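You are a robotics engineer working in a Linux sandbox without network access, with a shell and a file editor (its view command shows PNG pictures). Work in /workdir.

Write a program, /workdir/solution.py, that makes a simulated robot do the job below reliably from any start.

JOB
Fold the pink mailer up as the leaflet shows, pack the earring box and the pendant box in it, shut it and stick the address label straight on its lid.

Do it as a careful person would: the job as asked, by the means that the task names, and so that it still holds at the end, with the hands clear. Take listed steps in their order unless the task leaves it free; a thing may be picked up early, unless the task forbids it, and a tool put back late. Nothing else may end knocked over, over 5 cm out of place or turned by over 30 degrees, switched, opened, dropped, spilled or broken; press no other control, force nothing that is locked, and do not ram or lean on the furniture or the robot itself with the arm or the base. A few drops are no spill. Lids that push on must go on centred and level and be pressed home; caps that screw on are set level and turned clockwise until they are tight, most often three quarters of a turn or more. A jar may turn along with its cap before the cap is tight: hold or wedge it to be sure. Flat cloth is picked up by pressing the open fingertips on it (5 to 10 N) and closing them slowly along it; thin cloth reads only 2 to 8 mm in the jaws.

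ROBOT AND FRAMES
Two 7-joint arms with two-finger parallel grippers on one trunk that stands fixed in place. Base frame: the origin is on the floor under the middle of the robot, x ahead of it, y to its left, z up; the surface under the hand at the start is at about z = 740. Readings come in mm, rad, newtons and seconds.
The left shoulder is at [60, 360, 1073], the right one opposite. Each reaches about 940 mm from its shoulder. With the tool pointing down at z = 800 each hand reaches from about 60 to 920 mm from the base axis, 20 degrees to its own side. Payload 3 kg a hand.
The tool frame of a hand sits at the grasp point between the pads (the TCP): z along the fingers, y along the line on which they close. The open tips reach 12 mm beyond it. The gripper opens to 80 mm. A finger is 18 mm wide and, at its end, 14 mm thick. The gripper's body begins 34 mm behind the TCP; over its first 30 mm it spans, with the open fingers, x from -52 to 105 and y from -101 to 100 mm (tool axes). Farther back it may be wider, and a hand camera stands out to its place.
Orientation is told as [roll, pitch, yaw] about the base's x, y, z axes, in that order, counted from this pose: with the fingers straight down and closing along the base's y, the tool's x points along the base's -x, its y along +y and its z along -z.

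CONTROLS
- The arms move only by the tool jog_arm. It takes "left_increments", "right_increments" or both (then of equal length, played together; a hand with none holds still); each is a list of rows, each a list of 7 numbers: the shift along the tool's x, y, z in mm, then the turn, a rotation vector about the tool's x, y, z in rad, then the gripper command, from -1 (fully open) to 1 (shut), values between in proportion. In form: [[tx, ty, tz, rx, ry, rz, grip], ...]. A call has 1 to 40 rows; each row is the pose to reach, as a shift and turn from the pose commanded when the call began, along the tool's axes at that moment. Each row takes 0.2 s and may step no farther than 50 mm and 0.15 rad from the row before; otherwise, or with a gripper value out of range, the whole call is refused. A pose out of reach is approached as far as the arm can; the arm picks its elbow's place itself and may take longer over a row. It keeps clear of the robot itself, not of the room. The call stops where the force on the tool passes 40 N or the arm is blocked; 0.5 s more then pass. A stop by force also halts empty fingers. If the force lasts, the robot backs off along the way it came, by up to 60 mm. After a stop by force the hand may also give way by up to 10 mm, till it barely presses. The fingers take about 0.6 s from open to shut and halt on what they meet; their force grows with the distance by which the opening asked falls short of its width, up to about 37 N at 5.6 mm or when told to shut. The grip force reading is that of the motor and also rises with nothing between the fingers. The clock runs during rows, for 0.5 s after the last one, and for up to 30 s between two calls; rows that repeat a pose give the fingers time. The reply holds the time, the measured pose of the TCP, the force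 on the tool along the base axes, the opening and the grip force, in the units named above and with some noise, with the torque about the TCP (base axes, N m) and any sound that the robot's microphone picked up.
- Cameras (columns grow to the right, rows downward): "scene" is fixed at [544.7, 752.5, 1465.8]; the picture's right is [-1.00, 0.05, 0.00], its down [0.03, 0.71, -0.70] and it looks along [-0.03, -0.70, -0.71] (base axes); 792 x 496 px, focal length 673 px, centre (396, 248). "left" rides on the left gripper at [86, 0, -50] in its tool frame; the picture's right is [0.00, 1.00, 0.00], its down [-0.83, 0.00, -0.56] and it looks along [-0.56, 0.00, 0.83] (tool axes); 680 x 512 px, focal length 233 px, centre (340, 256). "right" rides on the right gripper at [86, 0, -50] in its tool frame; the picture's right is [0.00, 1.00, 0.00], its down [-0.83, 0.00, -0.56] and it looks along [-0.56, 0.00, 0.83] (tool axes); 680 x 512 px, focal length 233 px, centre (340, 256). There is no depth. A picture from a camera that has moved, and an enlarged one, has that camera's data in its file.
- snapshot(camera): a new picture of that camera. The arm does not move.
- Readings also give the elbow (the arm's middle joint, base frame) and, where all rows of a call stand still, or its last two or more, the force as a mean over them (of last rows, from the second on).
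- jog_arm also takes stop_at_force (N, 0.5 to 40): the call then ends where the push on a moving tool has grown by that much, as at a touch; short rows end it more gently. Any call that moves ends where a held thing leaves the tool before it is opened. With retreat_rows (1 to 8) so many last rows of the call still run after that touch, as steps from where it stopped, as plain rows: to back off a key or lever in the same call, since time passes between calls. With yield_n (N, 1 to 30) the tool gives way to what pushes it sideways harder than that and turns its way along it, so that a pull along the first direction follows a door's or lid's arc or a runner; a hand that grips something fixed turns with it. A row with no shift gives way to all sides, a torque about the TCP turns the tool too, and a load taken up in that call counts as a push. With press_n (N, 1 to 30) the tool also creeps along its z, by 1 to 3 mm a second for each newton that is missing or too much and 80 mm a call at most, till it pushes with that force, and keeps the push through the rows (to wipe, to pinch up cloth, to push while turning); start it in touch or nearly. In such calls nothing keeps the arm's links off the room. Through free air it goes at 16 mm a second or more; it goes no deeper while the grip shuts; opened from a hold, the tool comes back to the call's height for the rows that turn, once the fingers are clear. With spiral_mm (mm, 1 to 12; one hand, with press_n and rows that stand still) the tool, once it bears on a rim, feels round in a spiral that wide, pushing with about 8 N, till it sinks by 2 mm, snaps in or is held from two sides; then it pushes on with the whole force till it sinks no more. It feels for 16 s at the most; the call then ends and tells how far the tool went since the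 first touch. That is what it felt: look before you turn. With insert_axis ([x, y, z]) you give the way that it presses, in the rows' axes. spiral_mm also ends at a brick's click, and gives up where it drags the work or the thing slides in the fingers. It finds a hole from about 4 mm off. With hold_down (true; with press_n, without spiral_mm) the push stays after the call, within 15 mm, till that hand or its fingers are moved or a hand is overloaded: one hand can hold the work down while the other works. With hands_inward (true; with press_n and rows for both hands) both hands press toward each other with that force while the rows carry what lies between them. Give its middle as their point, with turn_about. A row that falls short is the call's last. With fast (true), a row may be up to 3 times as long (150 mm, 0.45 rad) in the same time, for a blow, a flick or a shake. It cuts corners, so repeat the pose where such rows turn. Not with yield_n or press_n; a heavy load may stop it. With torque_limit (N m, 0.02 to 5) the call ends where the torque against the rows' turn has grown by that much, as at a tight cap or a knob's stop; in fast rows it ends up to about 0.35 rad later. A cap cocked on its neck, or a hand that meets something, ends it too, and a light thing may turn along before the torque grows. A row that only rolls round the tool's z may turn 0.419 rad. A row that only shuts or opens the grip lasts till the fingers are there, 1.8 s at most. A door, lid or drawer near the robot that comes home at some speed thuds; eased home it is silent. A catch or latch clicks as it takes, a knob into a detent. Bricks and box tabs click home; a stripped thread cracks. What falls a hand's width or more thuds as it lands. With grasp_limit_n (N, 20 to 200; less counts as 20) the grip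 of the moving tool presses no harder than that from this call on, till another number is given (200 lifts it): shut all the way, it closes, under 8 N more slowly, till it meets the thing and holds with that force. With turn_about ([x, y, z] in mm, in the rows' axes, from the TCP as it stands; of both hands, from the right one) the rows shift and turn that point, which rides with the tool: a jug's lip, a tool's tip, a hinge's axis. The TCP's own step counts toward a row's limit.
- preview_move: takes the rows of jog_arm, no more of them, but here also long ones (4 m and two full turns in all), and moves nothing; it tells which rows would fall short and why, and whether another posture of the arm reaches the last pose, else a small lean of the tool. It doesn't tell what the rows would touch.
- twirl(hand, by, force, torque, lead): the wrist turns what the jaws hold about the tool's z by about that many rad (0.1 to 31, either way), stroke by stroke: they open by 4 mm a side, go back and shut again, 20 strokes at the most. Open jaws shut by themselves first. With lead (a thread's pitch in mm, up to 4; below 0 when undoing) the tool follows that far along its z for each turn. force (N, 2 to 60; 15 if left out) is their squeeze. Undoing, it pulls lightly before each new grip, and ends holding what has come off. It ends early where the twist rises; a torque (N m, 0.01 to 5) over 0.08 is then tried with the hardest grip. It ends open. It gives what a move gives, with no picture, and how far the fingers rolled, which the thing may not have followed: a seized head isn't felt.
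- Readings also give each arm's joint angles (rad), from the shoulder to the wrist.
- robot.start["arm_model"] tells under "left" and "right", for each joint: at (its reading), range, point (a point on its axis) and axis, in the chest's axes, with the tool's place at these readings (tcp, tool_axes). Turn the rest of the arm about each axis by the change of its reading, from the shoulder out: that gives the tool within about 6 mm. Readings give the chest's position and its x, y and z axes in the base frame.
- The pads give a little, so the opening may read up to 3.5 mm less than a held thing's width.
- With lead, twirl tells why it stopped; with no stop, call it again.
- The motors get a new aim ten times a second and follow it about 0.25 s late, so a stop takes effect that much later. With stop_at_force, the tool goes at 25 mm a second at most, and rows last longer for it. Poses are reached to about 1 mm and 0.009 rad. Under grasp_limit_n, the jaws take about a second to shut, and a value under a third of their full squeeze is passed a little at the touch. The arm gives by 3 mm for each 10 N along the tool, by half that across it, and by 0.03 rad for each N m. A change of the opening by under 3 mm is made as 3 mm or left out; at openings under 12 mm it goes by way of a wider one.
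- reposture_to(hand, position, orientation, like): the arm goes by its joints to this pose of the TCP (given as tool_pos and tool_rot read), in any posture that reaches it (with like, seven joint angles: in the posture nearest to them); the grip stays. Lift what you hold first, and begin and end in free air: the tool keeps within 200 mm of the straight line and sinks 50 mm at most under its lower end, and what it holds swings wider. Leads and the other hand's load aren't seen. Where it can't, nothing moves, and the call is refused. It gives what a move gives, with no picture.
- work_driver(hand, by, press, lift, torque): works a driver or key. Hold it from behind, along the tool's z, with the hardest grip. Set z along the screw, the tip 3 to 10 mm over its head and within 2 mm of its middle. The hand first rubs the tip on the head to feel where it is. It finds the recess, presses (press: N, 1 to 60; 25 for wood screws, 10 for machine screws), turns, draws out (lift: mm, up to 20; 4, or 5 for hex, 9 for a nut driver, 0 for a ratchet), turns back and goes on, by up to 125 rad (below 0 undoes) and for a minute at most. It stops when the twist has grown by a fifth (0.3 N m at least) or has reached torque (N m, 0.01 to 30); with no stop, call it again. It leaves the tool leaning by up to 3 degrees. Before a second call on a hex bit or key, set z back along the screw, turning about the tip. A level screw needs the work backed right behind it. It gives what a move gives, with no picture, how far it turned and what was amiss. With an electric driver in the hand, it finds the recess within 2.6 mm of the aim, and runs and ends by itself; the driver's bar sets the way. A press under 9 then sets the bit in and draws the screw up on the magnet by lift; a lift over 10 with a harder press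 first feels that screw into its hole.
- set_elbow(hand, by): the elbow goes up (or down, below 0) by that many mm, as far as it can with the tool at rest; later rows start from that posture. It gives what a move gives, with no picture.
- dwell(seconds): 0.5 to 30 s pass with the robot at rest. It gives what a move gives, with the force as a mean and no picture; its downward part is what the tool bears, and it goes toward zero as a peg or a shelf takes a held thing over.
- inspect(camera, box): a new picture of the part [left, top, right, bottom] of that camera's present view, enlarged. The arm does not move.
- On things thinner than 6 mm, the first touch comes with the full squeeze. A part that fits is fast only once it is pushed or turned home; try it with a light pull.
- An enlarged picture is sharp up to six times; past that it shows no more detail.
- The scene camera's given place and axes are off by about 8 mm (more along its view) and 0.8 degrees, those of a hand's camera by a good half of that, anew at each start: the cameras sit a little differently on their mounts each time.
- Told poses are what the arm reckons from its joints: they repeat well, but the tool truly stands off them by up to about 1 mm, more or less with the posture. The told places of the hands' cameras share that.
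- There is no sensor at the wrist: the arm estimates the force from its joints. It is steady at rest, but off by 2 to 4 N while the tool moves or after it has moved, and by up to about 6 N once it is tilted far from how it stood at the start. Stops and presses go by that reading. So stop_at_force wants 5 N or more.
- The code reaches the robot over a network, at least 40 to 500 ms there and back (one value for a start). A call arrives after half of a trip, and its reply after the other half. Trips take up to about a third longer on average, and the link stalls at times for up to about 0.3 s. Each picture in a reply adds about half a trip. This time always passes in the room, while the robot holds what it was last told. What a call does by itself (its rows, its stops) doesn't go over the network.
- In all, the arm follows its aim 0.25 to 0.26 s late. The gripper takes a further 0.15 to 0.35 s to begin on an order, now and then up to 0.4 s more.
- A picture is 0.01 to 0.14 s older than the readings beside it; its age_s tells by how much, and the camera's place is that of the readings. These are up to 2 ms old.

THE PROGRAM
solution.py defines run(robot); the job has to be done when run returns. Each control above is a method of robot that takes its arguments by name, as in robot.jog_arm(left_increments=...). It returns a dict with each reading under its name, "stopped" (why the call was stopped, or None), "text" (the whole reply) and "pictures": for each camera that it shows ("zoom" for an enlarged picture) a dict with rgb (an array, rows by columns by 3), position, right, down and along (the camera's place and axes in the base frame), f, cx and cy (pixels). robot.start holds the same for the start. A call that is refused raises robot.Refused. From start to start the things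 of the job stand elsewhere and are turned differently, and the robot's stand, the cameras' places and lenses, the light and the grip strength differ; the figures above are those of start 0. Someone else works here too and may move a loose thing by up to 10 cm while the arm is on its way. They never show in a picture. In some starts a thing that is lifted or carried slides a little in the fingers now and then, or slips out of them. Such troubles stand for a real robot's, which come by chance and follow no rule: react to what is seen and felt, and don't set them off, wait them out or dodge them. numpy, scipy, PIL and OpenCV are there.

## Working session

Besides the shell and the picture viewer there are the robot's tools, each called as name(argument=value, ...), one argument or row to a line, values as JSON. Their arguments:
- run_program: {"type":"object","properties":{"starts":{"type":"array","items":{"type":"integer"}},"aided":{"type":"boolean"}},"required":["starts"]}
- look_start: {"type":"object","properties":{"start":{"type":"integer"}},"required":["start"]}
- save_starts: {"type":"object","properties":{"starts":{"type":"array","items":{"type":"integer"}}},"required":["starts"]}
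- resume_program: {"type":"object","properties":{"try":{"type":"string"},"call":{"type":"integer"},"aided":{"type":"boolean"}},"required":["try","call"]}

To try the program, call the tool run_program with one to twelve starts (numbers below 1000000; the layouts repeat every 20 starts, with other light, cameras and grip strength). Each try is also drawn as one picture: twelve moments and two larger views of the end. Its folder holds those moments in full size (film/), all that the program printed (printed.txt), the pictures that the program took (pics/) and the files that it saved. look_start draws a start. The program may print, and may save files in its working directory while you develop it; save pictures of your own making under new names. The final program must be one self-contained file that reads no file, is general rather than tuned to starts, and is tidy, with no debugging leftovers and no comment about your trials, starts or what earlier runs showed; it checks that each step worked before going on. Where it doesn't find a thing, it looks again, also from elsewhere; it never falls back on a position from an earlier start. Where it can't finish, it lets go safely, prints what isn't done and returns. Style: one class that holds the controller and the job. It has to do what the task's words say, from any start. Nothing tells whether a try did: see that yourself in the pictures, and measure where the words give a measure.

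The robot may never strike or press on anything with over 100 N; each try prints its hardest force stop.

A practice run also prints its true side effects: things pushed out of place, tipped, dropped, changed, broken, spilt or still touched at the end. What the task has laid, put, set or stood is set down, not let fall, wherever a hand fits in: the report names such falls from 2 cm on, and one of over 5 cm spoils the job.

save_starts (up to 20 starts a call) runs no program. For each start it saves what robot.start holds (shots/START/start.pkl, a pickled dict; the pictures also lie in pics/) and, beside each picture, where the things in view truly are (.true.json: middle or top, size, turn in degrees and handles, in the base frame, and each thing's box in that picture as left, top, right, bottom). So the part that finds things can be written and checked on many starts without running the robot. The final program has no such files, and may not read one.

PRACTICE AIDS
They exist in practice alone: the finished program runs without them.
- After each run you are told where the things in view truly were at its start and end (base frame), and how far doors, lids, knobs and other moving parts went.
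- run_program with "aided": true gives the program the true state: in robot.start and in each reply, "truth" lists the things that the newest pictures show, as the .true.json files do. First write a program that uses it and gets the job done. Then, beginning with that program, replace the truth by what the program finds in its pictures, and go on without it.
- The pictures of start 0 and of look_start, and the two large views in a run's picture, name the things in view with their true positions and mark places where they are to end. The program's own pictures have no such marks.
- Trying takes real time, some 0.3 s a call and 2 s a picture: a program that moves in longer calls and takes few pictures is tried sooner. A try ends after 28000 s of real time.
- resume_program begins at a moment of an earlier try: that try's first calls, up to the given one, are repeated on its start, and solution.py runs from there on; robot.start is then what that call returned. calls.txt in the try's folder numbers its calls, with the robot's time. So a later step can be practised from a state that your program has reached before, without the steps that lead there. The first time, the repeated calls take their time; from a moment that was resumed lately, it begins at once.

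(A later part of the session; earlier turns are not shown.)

```bash
cd /workdir && ls && cat mk2 && wc -l src/*.py && cat src/d_job.py
```

```text
base.py
dry.py
gd.py
geo.py
k
kin.py
lg
lg2
lv
mk
mk2
pics
ps.py
runs
shots
solution.py
src
start0
tmp
vis.py
vv.py
#!/usr/bin/env python3
"""./mk2 final | ./mk2 [LAST] | ./mk2 RUN_START FIRST [LAST]"""
import sys,pickle,glob
src=''.join(open(f).read() for f in sorted(glob.glob('src/[a-d]_*.py'))); a=sys.argv[1:]
X=''
if a[:1]==['x']: a=a[1:]; X=open('/tmp/x.py').read()
if a!=['final']:
    r,first,last=None,0,99
    if len(a)==1: last=int(a[0])
    elif a:
        run,st=a[0].split('_'); d=f'runs/{int(run):03d}_start{st}'; first=int(a[1]); r=pickle.load(open(d+'/states.pkl','rb'))[first]; print('resume',d[5:],'call',r[0])
        if len(a)>2: last=int(a[2])
    src+=f'\nRESUME={r!r}\nFIRST,LAST={first},{last}\n'+open('src/dev.py').read()+X
compile(src,'s','exec'); open('solution.py','w').write(src)
  194 src/a_head.py
  217 src/b_vision.py
  145 src/c_poses.py
  800 src/d_job.py
   82 src/dev.py
 1438 total
# ---------------------------------------------------------------- the job

class Job:
    RAISE_PLACE = (517, 30, -80)
    ROLL_PLACE = (460, 80, -105)
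    PACK_PLACE = (520, 30, -90)

    def __init__(self, robot):
        self.robot = robot
        self.reading = robot.start
        self.aim = {hand: self.measured(hand) for hand in (LEFT, RIGHT)}
        self.gap = {LEFT: 80, RIGHT: 80}
        self.mounts = {LEFT: np.zeros(6), RIGHT: np.zeros(6)}
        self.backgrounds = {}
        self.mailer = {}
        self.fold_place, self.clicks = None, 0
        self.taken_from = {}        # for each hand that carries something, the frame and pose to put it back
        self.work_at(0, 0, FACING)

    def steps(self):
        """Each step's name, its action and the creases that it bends."""
        walls = {side: [part(side, name) for name in WALL_PARTS] for side in HAND}
        back = ["base", "back wall", "right back ear"]
        return [
            ("find the mailer", self.survey, []),
            ("draw the mailer near", self.draw_near, []),
            ("fold the front wall up", self.fold_front_wall, ["front wall", "left front ear", "right front ear"]),
            ("fold the right front ear in", partial(self.fold_front_ear, 1), ["front wall", "right front ear"]),
            ("fold the right back ear in", partial(self.fold_back_ear, 1), ["right back ear"]),
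            ("fold the left front ear in", partial(self.fold_front_ear, -1), ["front wall", "left front ear"]),
            ("fold the left back ear in", partial(self.fold_back_ear, -1), ["left back ear"]),
            ("crease the left wall", self.crease_left_wall, walls[-1]),
            ("crease the back wall", self.crease_back_wall, back),
            ("raise the back wall and lock the left wall", self.lock_left_wall, back + walls[-1]),
            ("turn the right back ear in again", self.refold_back_ear, ["right back ear"]),
            ("lock the right wall", self.lock_right_wall, walls[1]),
            ("set the tray square", self.set_square, []),
            ("pack the pendant box", partial(self.pack, PENDANT_BOX, 25), []),
            ("pack the earring box", partial(self.pack, EARRING_BOX, -24), []),
            ("fold the tuck flap and the right lid wing", self.fold_tuck_and_wing, ["lid", "tuck flap", "right lid wing"]),
            ("fold the left lid wing", self.fold_left_wing, ["lid", "tuck flap", "left lid wing"]),
            ("shut the lid", self.shut_lid, ["lid", "tuck flap"]),
            ("stick the label on", self.stick_label, []),
            ("press the label down", self.press_label, []),
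        ]

    def run(self):
        steps = self.steps()
        for number, step in enumerate(steps):
            if not self.attempt(*step):
                self.let_go()
                print("Not done:", "; ".join(name for name, *_ in steps[number:]))
                return
        print("The mailer is folded, packed, shut and labelled.")

    def attempt(self, name, action, creases):
        for again in range(4):
            try:
                if again:
                    self.recover(creases)
                action()
                return True
            except (Trouble, self.robot.Refused) as trouble:
                print(f"Could not {name}: {trouble}")
        return False

    def recover(self, creases):
        """Let go of all but the label, and see from both sides where the mailer is and how its creases stand."""
        self.let_go(keep=[RIGHT])
        if self.fold_place is None:
            return
        views = [self.view(hand) for hand in (LEFT, RIGHT)]
        for _ in range(2):
            self.mailer = self.measure(views, {key: self.mailer.get(key, 0) for key in creases})[0]
        self.work_on(self.mailer)
        if self.mailer.get("left outer wall", 0) < 10 and self.way_to(self.fold_place) > 20:
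            self.draw_near()

    def let_go(self, keep=()):
        """Put back what is carried, back the open hands out along their fingers and park them."""
        for hand in (LEFT, RIGHT):
            self.aim[hand] = self.measured(hand)
            with suppress(Trouble, self.robot.Refused):
                if hand in self.taken_from and hand not in keep:
                    self.put_back(hand)
                if hand not in self.taken_from:
                    self.grip(hand, np.clip(self.reading[f"{hand}_finger_gap"] + 6, 26, 80), grasp_limit_n=200)
                back = -self.aim[hand][1][:, 2] @ self.axes
                self.shift(hand, 15 * back, step=3)
                self.shift(hand, 50 * back, step=12)
        for side, hand in HAND.items():
            with suppress(Trouble, self.robot.Refused):
                self.rise(hand, 240 if self.mailer.get("back wall", 0) > 40 else 150)
            with suppress(Trouble, self.robot.Refused):
                self.park(side)

    def put_back(self, hand):
        place, tip, axes = self.taken_from.pop(hand)
        self.rise(hand, tip[2] + 75)
        self.work_on(place)
        self.go(hand, tip + 75 * Z, axes, step=20)
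        self.go(hand, tip + 15 * Z, step=10)
        self.go(hand, tip + 2 * Z, step=2)

    # ---- moving

    def work_at(self, x, y, yaw):
        self.origin, self.axes = vec(x, y, TABLE), turn(Z, yaw)

    def work_on(self, state):
        self.work_at(state["x"], state["y"], state["yaw"])

    def measured(self, hand):
        """The fingertips' place and the tool axes in the base frame."""
        axes = Rotation.from_euler("xyz", self.reading[f"{hand}_tool_rot"]).as_matrix() @ FLAT_TOOL
        return vec(*self.reading[f"{hand}_tool_pos"]) + TIP * axes[:, 2], axes

    def tip(self, hand):
        return (self.aim[hand][0] - self.origin) @ self.axes

    def local(self, state):
        """A thing's middle in the working frame."""
        return (middle(state) - self.origin) @ self.axes

    def give(self, hand):
        """How far the fingertips are pushed off their aim."""
        return (self.measured(hand)[0] - self.aim[hand][0]) @ self.axes

    def hear(self, reading):
        self.reading = reading
        self.clicks += sum(line.count("click") for line in reading["text"].splitlines() if "heard" in line)

    def wait(self, seconds):
        self.hear(self.robot.dwell(seconds=seconds))

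    def follow(self, hand, poses, step=30, **options):
        """Move through poses of the working frame in rows of at most step mm; long rows are for free air."""
        targets = [(*self.aim[hand], self.gap[hand])]
        for tip, axes, *gap in poses:
            self.gap[hand] = gap[0] if gap else self.gap[hand]
            axes = targets[-1][1] if axes is None else self.axes @ axes
            targets += between(hand, targets[-1], (self.origin + self.axes @ tip, axes, self.gap[hand]), step)
        self.play(hand, targets[1:], **options)
        if np.linalg.norm(targets[-1][0] - targets[-2][0]) > 7:
            self.settle(hand)

    def play(self, hand, targets, **options):
        """Send targets of the base frame as rows; slow rows are taken up again after a jolt."""
        jolts = 0
        while targets:
            batch, (tip, axes) = targets[:40], self.aim[hand]
            rows = [np.r_[(t - TIP * a[:, 2] - tip) @ axes + TIP * Z, Rotation.from_matrix(axes.T @ a).as_rotvec(),
                          1 - gap / 40].tolist() for t, a, gap in batch]
            self.hear(self.robot.jog_arm(**{f"{hand}_increments": rows}, **options))
            self.aim[hand], done = batch[-1][:2], len(batch)
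            stopped, short = self.reading["stopped"], re.search(r"row (\d+):.*?short by ([\d.]+) mm", self.reading["text"])
            if stopped:
                self.aim[hand] = self.measured(hand)
                row = re.search(r"row (\d+)", stopped)
                done = int(row[1]) - 1 if row else len(batch) - 1
                if "left the tool" not in stopped:
                    jolts += 1
                    if jolts > 2 or np.linalg.norm(np.diff([[0] * 7] + rows, axis=0)[done, :3]) > 10:
                        raise Stopped(f"the {hand} hand was {stopped}")
                    done = min(range(done, max(done - 10, -1), -1),
                               key=lambda k: round(np.linalg.norm(batch[k][0] - self.aim[hand][0])))
            elif short:
                self.aim[hand], done = self.measured(hand), int(short[1])
                if float(short[2]) > 12:
                    raise Trouble(f"the {hand} hand falls {short[2]} mm short")
            targets = targets[done:]
            if targets:
                targets[:1] = between(hand, self.aim[hand], targets[0], 45)

    def settle(self, hand):
        """An arm that has given way under a load keeps that offset; take it out while the hand is free."""
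        (tip, axes), (real_tip, real_axes) = self.aim[hand], self.measured(hand)
        turned = Rotation.from_matrix(axes.T @ real_axes).magnitude() > 0.012
        if turned or np.linalg.norm(real_tip - tip) > 1.8:
            self.aim[hand] = real_tip, real_axes if turned else axes
            self.follow(hand, [((tip - self.origin) @ self.axes, self.axes.T @ axes)], step=5)

    def go(self, hand, tip, axes=None, gap=None, step=30, **options):
        self.follow(hand, [(vec(*tip), axes, self.gap[hand] if gap is None else gap)], step, **options)

    def shift(self, hand, by, step=30, **options):
        self.go(hand, self.tip(hand) + by, step=step, **options)

    def grip(self, hand, gap, **options):
        self.follow(hand, [(self.tip(hand), None, gap)] * 3, **options)

    def pinch(self, hand, thickness=3):
        """Shut the fingers on card and make sure that it is there."""
        self.grip(hand, 0)
        if not thickness - 2 < self.reading[f"{hand}_finger_gap"] < thickness + 3:
            raise Trouble(f"the {hand} hand has missed the card")

    def press(self, hand, tip):
        """Bear slowly on something, aiming at a point within it; the arm's give sets the force."""
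        with suppress(Stopped):
            self.go(hand, tip, step=1.5)

    def rise(self, hand, height=130):
        self.shift(hand, 8 * Z, step=4)
        self.shift(hand, max(12, height - self.tip(hand)[2]) * Z)

    def park(self, side):
        """Hold a hand high over its own side of the table, in a posture that keeps the forearms apart."""
        hand, spot = HAND[side], vec(480, -side * 330, TABLE + 260)
        gap = self.gap[hand] if hand in self.taken_from else 80
        self.go(hand, (spot - self.origin) @ self.axes, self.axes.T @ FLAT_TOOL, gap, step=45)
        if np.abs(self.reading[f"{hand}_joint angles"] - POSTURE).max() > 0.06:
            self.hear(self.robot.reposture_to(hand=hand, position=(spot + TIP * Z).tolist(), orientation=[0, 0, 0],
                                              like=POSTURE.tolist()))

    def hold_down(self, hand, u, v, lean, depth, hover=100):
        """Pin the card to the table with the open fingertips, the hand leaning toward the back."""
        if self.way_to(self.fold_place) > 45:
            raise Trouble("the mailer has moved off its place")
        axes = turn(X, -lean) @ DOWN
        self.follow(hand, [(vec(u, v, z + sink(axes)), axes, 80) for z in (hover, 7)])
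        self.go(hand, (u, v, sink(axes) - depth), step=1.5)

    def haul(self, hand, poses, place):
        """Go through poses on the mailer while taking it along to a place."""
        start = vec(*(self.mailer[key] for key in ("x", "y", "yaw")))
        moved = []
        for number, (tip, axes) in enumerate(poses, 1):
            x, y, yaw = start + (place - start) * number / len(poses)
            frame = turn(Z, yaw)
            moved.append(((vec(x, y, TABLE) + frame @ tip - self.origin) @ self.axes, self.axes.T @ frame @ axes))
        self.follow(hand, moved)
        self.mailer.update(zip(("x", "y", "yaw"), place))
        self.work_on(self.mailer)

    def way_to(self, place):
        """How far the mailer is from a place, in mm, with a degree counting as three."""
        x, y, yaw = place
        return max(np.hypot(x - self.mailer["x"], y - self.mailer["y"]), 3 * abs(yaw - self.mailer["yaw"]))

    # ---- looking

    def view(self, hand):
        """A picture from a hand at rest, with the corrected camera and the part that the hands leave free."""
        self.wait(0.5)
        picture = self.robot.snapshot(camera=hand)["pictures"][hand]
        view = dict(camera=hand, f=picture["f"], centre=vec(picture["cx"], picture["cy"]) - 0.5,
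                    told=(vec(*picture["position"]), np.c_[picture["right"], picture["down"], picture["along"]]),
                    log=np.log(np.float32(picture["rgb"]) + 8))
        mount(view, self.mounts[hand])
        hands = [body for each in self.aim for body in
                 hand_solids(*self.measured(each), self.reading[f"{each}_finger_gap"])[:5 if each == hand else 7]]
        view["free"] = np.pad(1 - draw(view, hands)[4:-4, 4:-4], 4)
        if hand not in self.backgrounds:
            table = project(view, np.stack(np.meshgrid(range(380, 860, 8), range(-520, 520, 8), [TABLE]), -1)[:, :, 0])
            self.backgrounds[hand] = np.median(sample(view["log"], table)[sample(view["free"], table) > 0.9], 0)
        view["background"] = self.backgrounds[hand]
        return view

    def measure(self, views, expected):
        """Fit the mailer to views; expected gives the angles of hinges that may have changed much."""
        guess = {**self.mailer, **expected}
        slack = {key: 3 for key in MAILER["panels"] if key in guess}
        slack.update(dict.fromkeys(expected, 12), x=15, y=15, yaw=6)
        state, doubt, share = fit(views, MAILER, guess, slack)
        if share < 0.6:
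            guess = search(views[-1], MAILER, guess, 130, np.arange(-45, 46, 3))[1]
            state, doubt, share = max((state, doubt, share), fit(views, MAILER, guess, slack), key=lambda f: f[2])
        state.update(expected)
        for key in expected:
            state[key] = scan(views, MAILER, state, key, range(*HINGE_RANGES.get(key, (0, 125)), 3))
< truncated lines 315-532 >
..., step=2)
            self.follow(hand, [(vec(side * 78.7, v, 27), turn(Y, side * lean) @ DOWN, 15) for lean in span(0, 7 + harder, 1.5)])
            self.go(hand, (side * 79, v, 24), DOWN, step=1)
            self.press(hand, (side * 79, v, 15 - harder / 2))
            self.grip(hand, 0)
            self.wait(1)
            self.grip(hand, 26)
            self.press(hand, (side * 79, v, 10 - harder / 2))
            if self.clicks > clicks:
                self.rise(hand, 150)
                self.mailer.update({part(side, name): 90 for name in WALL_PARTS})
                return
            self.wait(4)
        raise Trouble("the tabs do not click")

    def take_back_ear(self, grip):
        """Pinch the right back ear; returns the back wall's angle to the table and the ear's to the wall."""
        self.go(LEFT, (-240, 30, 160))
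        self.go(RIGHT, (130, 110, 135), DOWN, gap=30)
        self.look(RIGHT)
        wall, ear = max(0, self.angle("back wall") + self.angle("base")), self.angle("right back ear")
        self.follow(RIGHT, [back_ear_pinch(grip, wall, ear, 60)])
        self.follow(RIGHT, [back_ear_pinch(grip, wall, ear)], step=12)
        self.pinch(RIGHT)
        return wall, ear

    def crease_back_wall(self):
        """Give the back wall's crease a first bend; the lid's weight then tips the base up."""
        wall, ear = self.take_back_ear(EAR_TIP)
        self.follow(RIGHT, [back_ear_pinch(EAR_TIP, a, ear) for a in span(wall, 60, 2)])
        self.wait(5)
        self.follow(RIGHT, [back_ear_pinch(EAR_TIP, a, ear) for a in span(60, 2, 4)])
        self.grip(RIGHT, 30)
        self.follow(RIGHT, [back_ear_pinch(EAR_TIP, 2, ear, 70)], step=15)
        self.go(RIGHT, (130, 70, 150), DOWN)
        self.look(RIGHT, {"base": -25, "back wall": 25})
        self.require("back wall", 15)

    def lock_left_wall(self):
        """Raise the back wall by its right ear, and hold it while the left wall is rolled over both ears."""
        wall, ear = self.take_back_ear(EAR_TOP)
        free = min(50, self.angle("back wall"))
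        self.haul(RIGHT, [back_ear_pinch(EAR_TOP, a, ear) for a in np.linspace(wall, free, 20)], self.RAISE_PLACE)
        self.follow(RIGHT, [back_ear_pinch(EAR_TOP, a, np.interp(a, [free + 15, 75], [ear, 48])) for a in span(free, 90, 2.5)])
        self.mailer.pop("base", None)
        self.go(LEFT, (-170, -10, 140), gap=80)
        self.look(LEFT, {"back wall": 90, "right back ear": 48})
        self.require("back wall", 80)
        tip, axes, _ = wall_push(-1, 50, 54, 80, 24, out=10)
        self.follow(LEFT, [(tip + (-20, 0, 70), axes), (tip + (-3, 0, 10), axes)])
        self.go(LEFT, tip, step=4)
        keys = [(54, 80, 24), (54, 52, 24), (46, 48, 19), (36, 44, 10), (30, 34, 4), (27, 22, 0)]
        self.follow(LEFT, [wall_push(-1, a, *keys[0]) for a in span(48, 90, 3)])
        self.follow(LEFT, [wall_push(-1, 90, *key) for first, last in zip(keys, keys[1:])
                           for key in np.linspace(first, last, 6)[1:]])
        self.squeeze_wall(-1, -8)
        self.grip(RIGHT, 30)
        self.follow(RIGHT, [back_ear_pinch(EAR_TOP, 90, 48, 60)], step=10)
        self.go(RIGHT, (190, -20, 150), DOWN, gap=80)
        self.look(RIGHT, {"right back ear": 65})

    def hold_left_wall(self):
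        if self.gap[LEFT] == 0:
            return
        self.go(LEFT, (-150, -30, 130), DOWN)
        self.look(LEFT)
        self.go(LEFT, (-79.7, -38, 100), turn(X, 15) @ DOWN, gap=30)
        self.go(LEFT, (-79.7, -46, 68))
        self.go(LEFT, (-79.7, -38, 38), step=8)
        self.pinch(LEFT, 9.5)
        self.go(LEFT, (-79.7, -38, 35.5), step=1)

    def carry(self, place, roll=0):
        """Slide the mailer to a place by its left wall, and keep hold of that."""
        self.hold_left_wall()
        axes = turn(X, 15) @ DOWN
        if self.way_to(place) > 8:
            self.haul(LEFT, [(vec(-79.7, -38, 38), axes)] * int(self.way_to(place) / 5 + 2), place)
        self.go(LEFT, (-79.7, -38, 35.5), turn(Y, roll) @ axes, step=1)

    def refold_back_ear(self):
        self.go(RIGHT, (190, -20, 150), DOWN, gap=80)
        self.carry(self.ROLL_PLACE, roll=1)
        self.go(RIGHT, (190, -20, 150), DOWN)
        self.look(RIGHT)
        now = self.angle("right back ear")
        tip, axes, gap = back_ear_push(now, 6)
        self.follow(RIGHT, [(tip + (25, -20, 50), axes, gap), (tip + (20, 0, 0), axes)])
        self.go(RIGHT, tip, step=5)
        self.follow(RIGHT, [back_ear_push(a) for a in span(now + 5, 145, 5)])
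        self.wait(6)
        self.follow(RIGHT, [back_ear_push(a) for a in span(145, 65, 10)])
        self.shift(RIGHT, vec(30, -10, 60))
        self.go(RIGHT, (190, -20, 150), DOWN)
        self.look(RIGHT, {"right back ear": 86})
        self.require("right back ear", 78)

    def lock_right_wall(self):
        self.carry(self.ROLL_PLACE, roll=1)
        self.go(RIGHT, (200, 0, 130), DOWN, gap=0)
        self.look(RIGHT)
        self.curl_wall(1)
        self.roll_wall(1, [(0, 28, 50), (20, 35, 60), (45, 45, 70), (70, 55, 70), (90, 65, 70), (90, 90, 70),
                           (90, 110, 60), (90, 130, 45), (90, 150, 30), (90, 165, 20)], -5, 0)
        self.squeeze_wall(1, -5)
        self.mailer.update({part(side, name): 90 for side in HAND for name in ("front ear", "back ear")})

    def set_square(self):
        self.go(RIGHT, (280, -40, 200), DOWN)
        self.carry(self.PACK_PLACE)
        self.grip(LEFT, 30)
        self.rise(LEFT, 130)
        self.go(LEFT, (-120, -70, 130), DOWN, gap=80)
        self.look(LEFT, {"front wall": 90, "back wall": 90, "lid": 0})

    # ---- packing

    def pick(self, box):
        """Lift a jewellery box by its long sides, off the board or the table."""
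        state = self.close_in(LEFT, box, BOARD_HEIGHT + BOX_LID_HEIGHT, [(520, 320, 200), (620, 300, 260), (450, 400, 260)],
                              [[(vec(0, -6, 110), DOWN, box["width"] + 24)], [(vec(0, -6, 55), None)]], z=5)
        floor = BOARD_HEIGHT if state["z"] - TABLE - BOX_LID_HEIGHT > BOARD_HEIGHT / 2 else 0
        self.go(LEFT, (0, -6, floor + 28), step=8)
        self.go(LEFT, (0, -6, floor + 7), step=3)
        self.grip(LEFT, 0, grasp_limit_n=20)
        self.taken_from[LEFT] = state, self.tip(LEFT), DOWN
        self.require_held(box)
        self.shift(LEFT, 12 * Z, step=4)
        self.go(LEFT, (0, -6, 88), step=20)
        self.require_held(box)

    def require_held(self, box):
        if abs(self.reading["left_finger_gap"] - box["width"]) > 5:
            if self.reading["left_finger_gap"] < 10:
                del self.taken_from[LEFT]
            raise Trouble(f"the {box['name']} is not between the fingers")

    def pack(self, box, u):
        """Set a jewellery box down in the mailer, so far right of its middle."""
        self.pick(box)
        for hover in ((-190, -60, 88), (u, -30, 88)):
            self.work_on(self.mailer)
            self.go(LEFT, hover, DOWN, step=20)
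            self.require_held(box)
            self.look(LEFT)
        x, y, z = self.origin + self.axes @ (self.tip(LEFT) + (0, 6, 5))
        held = self.find(LEFT, box, dict(x=x, y=y, z=z, yaw=self.mailer["yaw"]), 20, z=5, base=10)
        if held is None:
            raise Trouble(f"the {box['name']} is not seen in the hand")
        v = min(1, 2 - (self.local(held) - self.tip(LEFT))[1])
        self.go(LEFT, (u, v, 84), DOWN, step=10)
        self.go(LEFT, (u, v, 35), step=8)
        self.go(LEFT, (u, v, 22), step=2)
        self.grip(LEFT, box["width"] + 3, grasp_limit_n=200)
        del self.taken_from[LEFT]
        self.go(LEFT, (u, v, 80), step=15)
        self.go(LEFT, (u, -10, 110), gap=80)
        x, y, z = self.origin + self.axes @ vec(u, 2, 3 + BOX_LID_HEIGHT)
        lying = self.find(LEFT, box, dict(x=x, y=y, z=z, yaw=self.mailer["yaw"]), 40)
        self.follow(LEFT, [(vec(u - 20, -50, 130), None), (vec(-190, -60, 130), None)])
        if lying is None:
            raise Trouble(f"the {box['name']} is not seen in the mailer")

    # ---- shutting

    def fold_wing(self, side):
        hand = HAND[side]
        tip, axes, gap = wing_push(side, 0)
        self.follow(hand, [(tip + (side * 50, 20, 65), axes, gap), (tip + 12 * Y, axes)])
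        self.go(hand, tip, step=3)
        self.follow(hand, [wing_push(side, a) for a in span(5, 161, 5)])
        self.wait(6)
        self.follow(hand, [wing_push(side, a) for a in span(150, 80, 10)])
        self.shift(hand, vec(side * 80, 0, 60))
        self.look(hand, {part(side, "lid wing"): 92})
        self.require(part(side, "lid wing"), 84)

    def fold_tuck_and_wing(self):
        for side in HAND:
            self.park(side)
        self.go(LEFT, (-170, -60, 130), DOWN)
        self.look(LEFT)
        self.follow(LEFT, [(vec(-230, -10, 210), DOWN), (*lid_corner_pinch(70), 30)])
        self.follow(LEFT, [lid_corner_pinch()], step=10)
        self.pinch(LEFT)
        tip, axes, gap = tuck_push(0)
        self.follow(RIGHT, [(vec(260, 60, 260), axes, gap), (tip + (0, 15, 50), axes), (tip + 12 * Y, axes)])
        self.go(RIGHT, tip, step=3)
        self.follow(RIGHT, [tuck_push(a) for a in span(4, 116, 4)])
        self.wait(6)
        self.follow(RIGHT, [tuck_push(a) for a in span(110, 50, 8)])
        self.go(RIGHT, (200, 60, 260))
        self.mailer["tuck flap"] = 64
        self.fold_wing(1)
        self.grip(LEFT, 30)
        self.follow(LEFT, [lid_corner_pinch(70)], step=15)

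    def fold_left_wing(self):
        self.go(RIGHT, (200, -30, 260), tool(-Z, X), gap=40)
        self.go(LEFT, (-170, -10, 200), turn(Y, -30) @ tool(-Z, -X))
        self.look(LEFT, {"tuck flap": 64})
        self.require("tuck flap", 50)
        tuck = self.angle("tuck flap") - 2
        self.follow(RIGHT, [tuck_pinch(tuck, 60)])
        self.follow(RIGHT, [tuck_pinch(tuck)], step=10)
        self.pinch(RIGHT)
        self.shift(RIGHT, -3 * Z, step=1)
        self.fold_wing(-1)
        self.shift(RIGHT, 3 * Z, step=1)
        self.grip(RIGHT, 40)
        self.follow(RIGHT, [tuck_pinch(tuck, 50)], step=10)

    def shut_lid(self):
        self.go(LEFT, (-230, -10, 200), turn(Y, -20) @ tool(-Z, -X), gap=80)
        self.go(RIGHT, (0, 0, 260), tool(-Z, X))
        self.look(LEFT, {"tuck flap": 62})
        tuck = self.angle("tuck flap")
        tip, axes, gap = lid_straddle(0, tuck - 15, 0)
        self.follow(RIGHT, [(tip + 40 * Z, axes, gap), (tip, axes)], step=20)
        self.follow(RIGHT, [lid_straddle(np.interp(a, [60, 80], [0, 6]), a, 0) for a in span(tuck - 12, 90, 3.3)]
                    + [lid_straddle(6, a, lean) for a, lean in np.linspace((90, 0), (115, -27), 10)[1:]]
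                    + [lid_straddle(lid, 115, lid - 33) for lid in span(8, 68, 2)])
        self.follow(RIGHT, [lid_straddle(lid, 115, lean, True) for lid, lean in np.linspace((68, 35), (72, 0), 10)]
                    + [lid_straddle(lid, 115, 0, True) for lid in span(72, 91, 1.5)])
        self.wait(3)
        self.rise(RIGHT, 90)
        self.go(RIGHT, (0, -35, 90), gap=0)
        self.go(RIGHT, (0, -35, 67), step=8)
        self.go(RIGHT, (0, -35, 57), step=1)
        self.rise(RIGHT, 200)
        self.park(1)
        self.mailer.update({"tuck flap": 92, "left lid wing": 92, "right lid wing": 92})
        self.go(LEFT, (-170, -20, 110))
        self.look(LEFT, {"lid": 90})
        self.require("lid", 86)
        self.go(LEFT, (-200, 0, 250), DOWN)
        self.park(-1)

    # ---- the label

    def peel_label(self):
        """Pinch the end of the label that stands out of the feeder and draw it up and off."""
        pinch = vec(-8, -27, FEEDER_HEIGHT + 7)
        outside = pinch + 70 * LABEL_AWAY
        state = self.close_in(RIGHT, LABEL, FEEDER_HEIGHT, [(520, -320, 240), (600, -300, 280), (450, -400, 280)],
                              [[(vec(0, 30, 170), DOWN, 80)],
                               [(outside + 60 * Z, LABEL_AXES, 40), (outside - 8 * Z, LABEL_AXES)]])
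        self.go(RIGHT, pinch, LABEL_AXES, step=8)
        self.grip(RIGHT, 0)
        self.taken_from[RIGHT] = state, pinch + 30 * Z, LABEL_AXES
        self.shift(RIGHT, vec(0, 8, 56), step=2)
        self.shift(RIGHT, 30 * Z, step=5)

    def label_slip(self):
        """How the label lies in the right hand's pinch, as the left camera sees it."""
        tip, axes = self.measured(RIGHT)
        axes = axes @ LABEL_AXES.T @ LABEL_TILT
        view = seen_in(self.view(LEFT), tip + axes @ LABEL_HOLD, axes)
        slip = locate(view, LOOSE_LABEL, dict(x=0, y=0, z=0, yaw=0), 25, base=3)
        if slip is None:
            del self.taken_from[RIGHT]
            raise Trouble("the label is not seen in the hand")
        return slip

    def stick_label(self):
        """Touch the label's free end to the lid, bend it down, pin it with the left hand and let go of it."""
        self.work_on(self.mailer)
        self.go(LEFT, (-60, 130, 230), tool(-Z, Y), gap=80, step=45)
        if RIGHT not in self.taken_from:
            self.peel_label()
        self.work_on(self.mailer)
        self.go(LEFT, (LABEL_PLACE, 90, 200))
        self.look(LEFT)
        self.follow(RIGHT, [(vec(LABEL_PLACE - 8, -7, z), LABEL_AXES) for z in (170, 130)], step=20)
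        self.look(LEFT)
        slip = self.label_slip()
        path = [label_pinch(vec(LABEL_PLACE - 8, v, z), slip)
                for v, z in ((-7, 125), (-7, 112), (-15, 102), (-20.5, 93), (-24, 85), (-25.5, 79.5))]
        self.follow(RIGHT, path, step=2)
        axes = turn(X, -26) @ tool(-Z, Y)
        self.follow(LEFT, [(vec(LABEL_PLACE, 80, 150), axes, 0), (vec(LABEL_PLACE, 60, 130), axes),
                           (vec(LABEL_PLACE, 23, 74), axes)])
        self.press(LEFT, (LABEL_PLACE, 23, 62.5))
        self.follow(RIGHT, [(self.tip(RIGHT) + (0, 3.2, 3.8), None, 16)] * 3)
        del self.taken_from[RIGHT]
        self.shift(RIGHT, vec(-8, -28, 0), step=1.5)
        self.shift(RIGHT, vec(-10, -20, 15), step=5)
        self.go(RIGHT, (0, -120, 200))
        self.go(LEFT, (LABEL_PLACE, 23, 80), step=5)
        self.go(LEFT, (-100, 100, 170))
        self.go(RIGHT, (150, -60, 240))
        self.park(1)

    def press_label(self):
        self.go(LEFT, (LABEL_PLACE, 40, 170), tool(-Z, Y), gap=80)
        self.look(LEFT)
        for v in (12, -4, -18, -31):
            self.go(LEFT, (LABEL_PLACE, v, 80), tool(-Z, Y), gap=0)
            self.go(LEFT, (LABEL_PLACE, v, 67), step=5)
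            self.press(LEFT, (LABEL_PLACE, v, 58))
            self.go(LEFT, (LABEL_PLACE, v, 80), step=8)
        self.go(LEFT, (LABEL_PLACE, 40, 170), gap=80)
        self.look(LEFT)
        x, y, z = self.origin + self.axes @ vec(LABEL_PLACE, 0, LID_HEIGHT)
        label = self.find(LEFT, LOOSE_LABEL, dict(x=x, y=y, z=z, yaw=self.mailer["yaw"]), 40)
        self.park(-1)
        if label is None or abs(label["yaw"] - self.mailer["yaw"]) > 8:
            raise Trouble("the label is not seen straight on the lid")


def run(robot):
    Job(robot).run()
```

```bash
cd /workdir && sed -n 312,535p src/d_job.py
```

```text
        if share < 0.6:
            raise Trouble("the views of the flat mailer do not agree")
        self.fold_place = vec(table_edge(views) + 74, -4, FACING + 7)
        self.work_on(self.mailer)

    def find(self, hand, thing, guess, reach, **slack):
        return locate(self.view(hand), thing, guess, reach, **slack)

    def close_in(self, hand, thing, height, viewpoints, hovers, **slack):
        """Find a thing from one of the viewpoints, then come near by the hovers while it is seen to lie still."""
        for x, y, z in viewpoints:
            self.work_at(x, y, FACING)
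            self.go(hand, (0, 0, z), DOWN, gap=80, step=45)
            state, reached = self.find(hand, thing, dict(x=x + 30, y=y, z=TABLE + height, yaw=FACING), 250), 0
            for _ in range(8):
                if state is None:
                    break
                self.work_on(state)
                if reached == len(hovers):
                    return state
                self.follow(hand, hovers[reached])
                before, state = state, self.find(hand, thing, state, 130, **slack)
                reached += 1
                if state is None or np.hypot(state["x"] - before["x"], state["y"] - before["y"]) > 10:
                    self.shift(hand, max(0, z - 50 - self.tip(hand)[2]) * Z)
                    reached = 0
        raise Trouble(f"the {thing['name']} is not found")

    # ---- folding the tray

    def draw_near(self):
        """Slide the blank square to the table's edge, pressing on the wall top that lies farther from it."""
        side = 1 if self.mailer["yaw"] > FACING else -1
        hand, place = HAND[side], self.fold_place
        axes = turn(Y, -side * 20) @ tool(-Z, side * X)
        spot = vec(side * 155, 0, sink(axes) - 0.5)
        for _ in range(5):
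            self.go(hand, (side * 110, 0, 150), turn(Y, side * 20) @ axes, gap=80, step=45)
            self.look(hand)
            way = self.way_to(place)
            if way < 6:
                self.park(side)
                return
            self.follow(hand, [(spot + 60 * Z, axes), (spot + 8 * Z, axes)])
            self.go(hand, spot, step=1.5)
            here = vec(*(self.mailer[key] for key in ("x", "y", "yaw")))
            self.haul(hand, [(spot, axes)] * int(way / 3 + 1), here + (place - here) * 1.12)
            self.rise(hand, 60)
        raise Trouble("the mailer does not follow the hand")

    def feel_edge(self, hand, at, reach, low, preload):
        """Close in on a flat flap's edge till it pushes the finger back by preload; returns the flap's reach."""
        outward, out = at(1, 0)[0] - at(0, 0)[0], reach - preload
        for _ in range(5):
            self.follow(hand, [at(out, low)], step=2)
            give = self.give(hand) @ outward
            if give > preload - 0.6:
                return out + give
            out -= max(1, preload - give)
        raise Trouble("no edge is felt")

    def lift_edge(self, hand, at, now, reach, bite, preload, relief, angle, hover=80):
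        """Bear on a flap's edge with a finger and swing the flap up; returns its reach."""
        self.follow(hand, [at(reach + 6, hover), at(reach + 6, 5)])
        self.follow(hand, [at(reach + 6, 1.5 - bite)], step=2)
        if now < 8:
            reach = self.feel_edge(hand, at, reach, 1.5 - bite, preload)
        self.follow(hand, [at(*flap_arc(reach - preload * max(0, 1 - a / 50) + relief * min(a / 90, 1), bite, a)
                              + (0, 1.5 * max(0, 1 - a / 30))) for a in [1.5, 3, 5, 7.5, *span(10, angle, 3.5)]])
        return reach

    def fold_front_wall(self):
        self.go(LEFT, (-130, -70, 120), tool(-Z, -X), gap=0, step=45)
        self.go(RIGHT, (85, 26, 130), DOWN, step=45)
        self.look(RIGHT)
        self.hold_down(RIGHT, 85, 26, 8, 4.5)
        at = finger_face(vec(-63, -54, 0), -Y, -X, -7)
        reach = self.lift_edge(LEFT, at, self.angle("front wall"), 61, 10, 1, 0, 156, hover=50)
        self.wait(7)
        self.follow(LEFT, [at(*flap_arc(reach, 10, a)) for a in span(151, 70, 6)])
        self.rise(LEFT)
        self.rise(RIGHT)
        self.look(LEFT, {"front wall": 86, "left front ear": -15, "right front ear": -15})
        self.require("front wall", 80)

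    def fold_front_ear(self, side):
        hand, other, ear = HAND[side], HAND[-side], part(side, "front ear")
        self.go(hand, (side * 160, -54, 130))
        self.go(other, (-side * 60, 165, 130), DOWN)
        self.go(hand, (side * 120, -10, 130), tool(-Z, side * X), gap=36)
        self.look(hand, {ear: self.angle(ear)})
        self.hold_down(other, -side * 60, 168, 4, 3)
        wall, now = self.angle("front wall"), self.angle(ear)
        self.follow(hand, [front_ear_pinch(side, wall, now, 56)])
        self.follow(hand, [front_ear_pinch(side, wall, now)], step=12)
        self.pinch(hand)
        self.follow(hand, [front_ear_pinch(side, 87, a) for a in span(now, 150, 5.5)])
        self.wait(6)
        self.follow(hand, [front_ear_pinch(side, 87, a) for a in span(150, 90, 6)])
        self.grip(hand, 30)
        self.follow(hand, [front_ear_pinch(side, 87, 90, 56)])
        self.rise(other)
        self.go(hand, (side * 70, -10, 115))
        self.look(hand, {ear: 86, "front wall": 86})
        self.go(hand, (side * 170, 0, 130), DOWN)
        self.require(ear, 80)

    def fold_back_ear(self, side):
        hand, other, ear = HAND[side], HAND[-side], part(side, "back ear")
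        self.go(other, (-side * 116, 26, 130))
        self.go(hand, (side * 110, 83, 130), DOWN, gap=80)
        self.look(hand)
        self.hold_down(other, -side * 116, 26, 4, 4.5)
        reach = 50
        if self.angle(ear) < 14:
            at = finger_face(vec(side * 80, 83, 0), side * X, -Y, -2.5, 80)
            reach = self.lift_edge(hand, at, self.angle(ear), reach, 1.5, 3.2, 1, 46)
            self.wait(1)
            self.shift(hand, vec(side * 15, 0, 0), step=5)
        at = finger_face(vec(side * 80, 83, 0), side * X, -Y, 0, 46)
        self.follow(hand, [at(reach + 4, 30), at(reach + 4, 8)], step=10)
        most = 140 if side > 0 else 150
        self.follow(hand, [at(*flap_arc(reach, 11, a)) for a in span(20, most, 4.5)])
        self.wait(6)
        self.follow(hand, [at(*flap_arc(reach, 11, a)) for a in span(most - 5, 70, 8)])
        self.rise(hand, 110)
        self.go(hand, (side * 70, 130, 120))
        self.look(hand, {ear: 0.58 * most})
        self.go(hand, (side * 170, 40, 130))
        self.rise(other)
        self.require(ear, 0.58 * most - 7)

    def curl(self, side):
        return self.angle(part(side, "wall top")) + self.angle(part(side, "inner wall"))

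    def curl_wall(self, side):
        """Bend an inner wall up so that a pad can get under its edge."""
        hand = HAND[side]
        if self.curl(side) < 17:
            at = finger_face(vec(side * 147.3, 0, 0), side * X, -Y, 2)
            self.lift_edge(hand, at, self.curl(side), 63, 2, 2.6, 3, 66)
            self.wait(4)
            self.shift(hand, vec(side * 45, 0, 10), step=8)
            self.rise(hand, 100)
            self.look(hand, {part(side, "wall top"): 22, part(side, "inner wall"): 5})
        if self.curl(side) < 17:
            raise Trouble(f"the {hand} inner wall stays flat")

    def roll_wall(self, side, keys, v, pitch):
        hand = HAND[side]
        tip, axes, gap = roll_pose(side, *keys[0], v, pitch, out=8)
        self.follow(hand, [(tip + 70 * Z, axes, gap), (tip, axes)])
        self.follow(hand, [roll_pose(side, *keys[0], v, pitch)], step=2)
        self.follow(hand, roll_path(side, keys, v, pitch))

    def crease_left_wall(self):
        """Roll the left wall once while the back wall still lies flat, so that it stays hooked over."""
        keys = [(0, 28, 70), (20, 35, 70), (45, 45, 70), (70, 55, 70), (90, 65, 70),
                (90, 90, 70), (90, 110, 60), (90, 130, 45), (90, 150, 30)]
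        self.go(RIGHT, (116, 26, 130), DOWN, gap=80)
        self.go(LEFT, (-200, 0, 130), DOWN, gap=0)
        self.look(LEFT)
        self.hold_down(RIGHT, 116, 26, 4, 4.5)
        self.curl_wall(-1)
        self.roll_wall(-1, keys, -12, 6)
        self.wait(6)
        self.follow(LEFT, roll_path(-1, keys[:2:-1], -12, 6))
        self.rise(LEFT, 135)
        self.rise(RIGHT)
        self.go(LEFT, (-170, 15, 140), DOWN)
        self.look(LEFT, {"left outer wall": 50, "left wall top": 55, "left inner wall": 25})
        self.require("left outer wall", 38)

    def squeeze_wall(self, side, v):
        """Straddle a rolled wall, squeeze its tabs over their slots and press them in with the palm."""
        hand, clicks = HAND[side], self.clicks
        for harder in range(5):
            self.go(hand, (side * 76, v, 28), DOWN, gap=20, step=2)
            self.follow(hand, [(vec(side * 78.7, v, 27), turn(Y, side * lean) @ DOWN, 15) for lean in span(0, 7 + harder, 1.5)])
            self.go(hand, (side * 79, v, 24), DOWN, step=1)
            self.press(hand, (side * 79, v, 15 - harder / 2))
            self.grip(hand, 0)
            self.wait(1)
            self.grip(hand, 26)
            self.press(hand, (side * 79, v, 10 - harder / 2))
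            if self.clicks > clicks:
                self.rise(hand, 150)
                self.mailer.update({part(side, name): 90 for name in WALL_PARTS})
                return
            self.wait(4)
        raise Trouble("the tabs do not click")

    def take_back_ear(self, grip):
        """Pinch the right back ear; returns the back wall's angle to the table and the ear's to the wall."""
        self.go(LEFT, (-240, 30, 160))
        self.go(RIGHT, (130, 110, 135), DOWN, gap=30)
        self.look(RIGHT)
        wall, ear = max(0, self.angle("back wall") + self.angle("base")), self.angle("right back ear")
        self.follow(RIGHT, [back_ear_pinch(grip, wall, ear, 60)])
        self.follow(RIGHT, [back_ear_pinch(grip, wall, ear)], step=12)
        self.pinch(RIGHT)
        return wall, ear

    def crease_back_wall(self):
        """Give the back wall's crease a first bend; the lid's weight then tips the base up."""
        wall, ear = self.take_back_ear(EAR_TIP)
        self.follow(RIGHT, [back_ear_pinch(EAR_TIP, a, ear) for a in span(wall, 60, 2)])
        self.wait(5)
        self.follow(RIGHT, [back_ear_pinch(EAR_TIP, a, ear) for a in span(60, 2, 4)])
        self.grip(RIGHT, 30)
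        self.follow(RIGHT, [back_ear_pinch(EAR_TIP, 2, ear, 70)], step=15)
        self.go(RIGHT, (130, 70, 150), DOWN)
        self.look(RIGHT, {"base": -25, "back wall": 25})
        self.require("back wall", 15)

    def lock_left_wall(self):
        """Raise the back wall by its right ear, and hold it while the left wall is rolled over both ears."""
        wall, ear = self.take_back_ear(EAR_TOP)
        free = min(50, self.angle("back wall"))
        self.haul(RIGHT, [back_ear_pinch(EAR_TOP, a, ear) for a in np.linspace(wall, free, 20)], self.RAISE_PLACE)
        self.follow(RIGHT, [back_ear_pinch(EAR_TOP, a, np.interp(a, [free + 15, 75], [ear, 48])) for a in span(free, 90, 2.5)])
        self.mailer.pop("base", None)
        self.go(LEFT, (-170, -10, 140), gap=80)
        self.look(LEFT, {"back wall": 90, "right back ear": 48})
```

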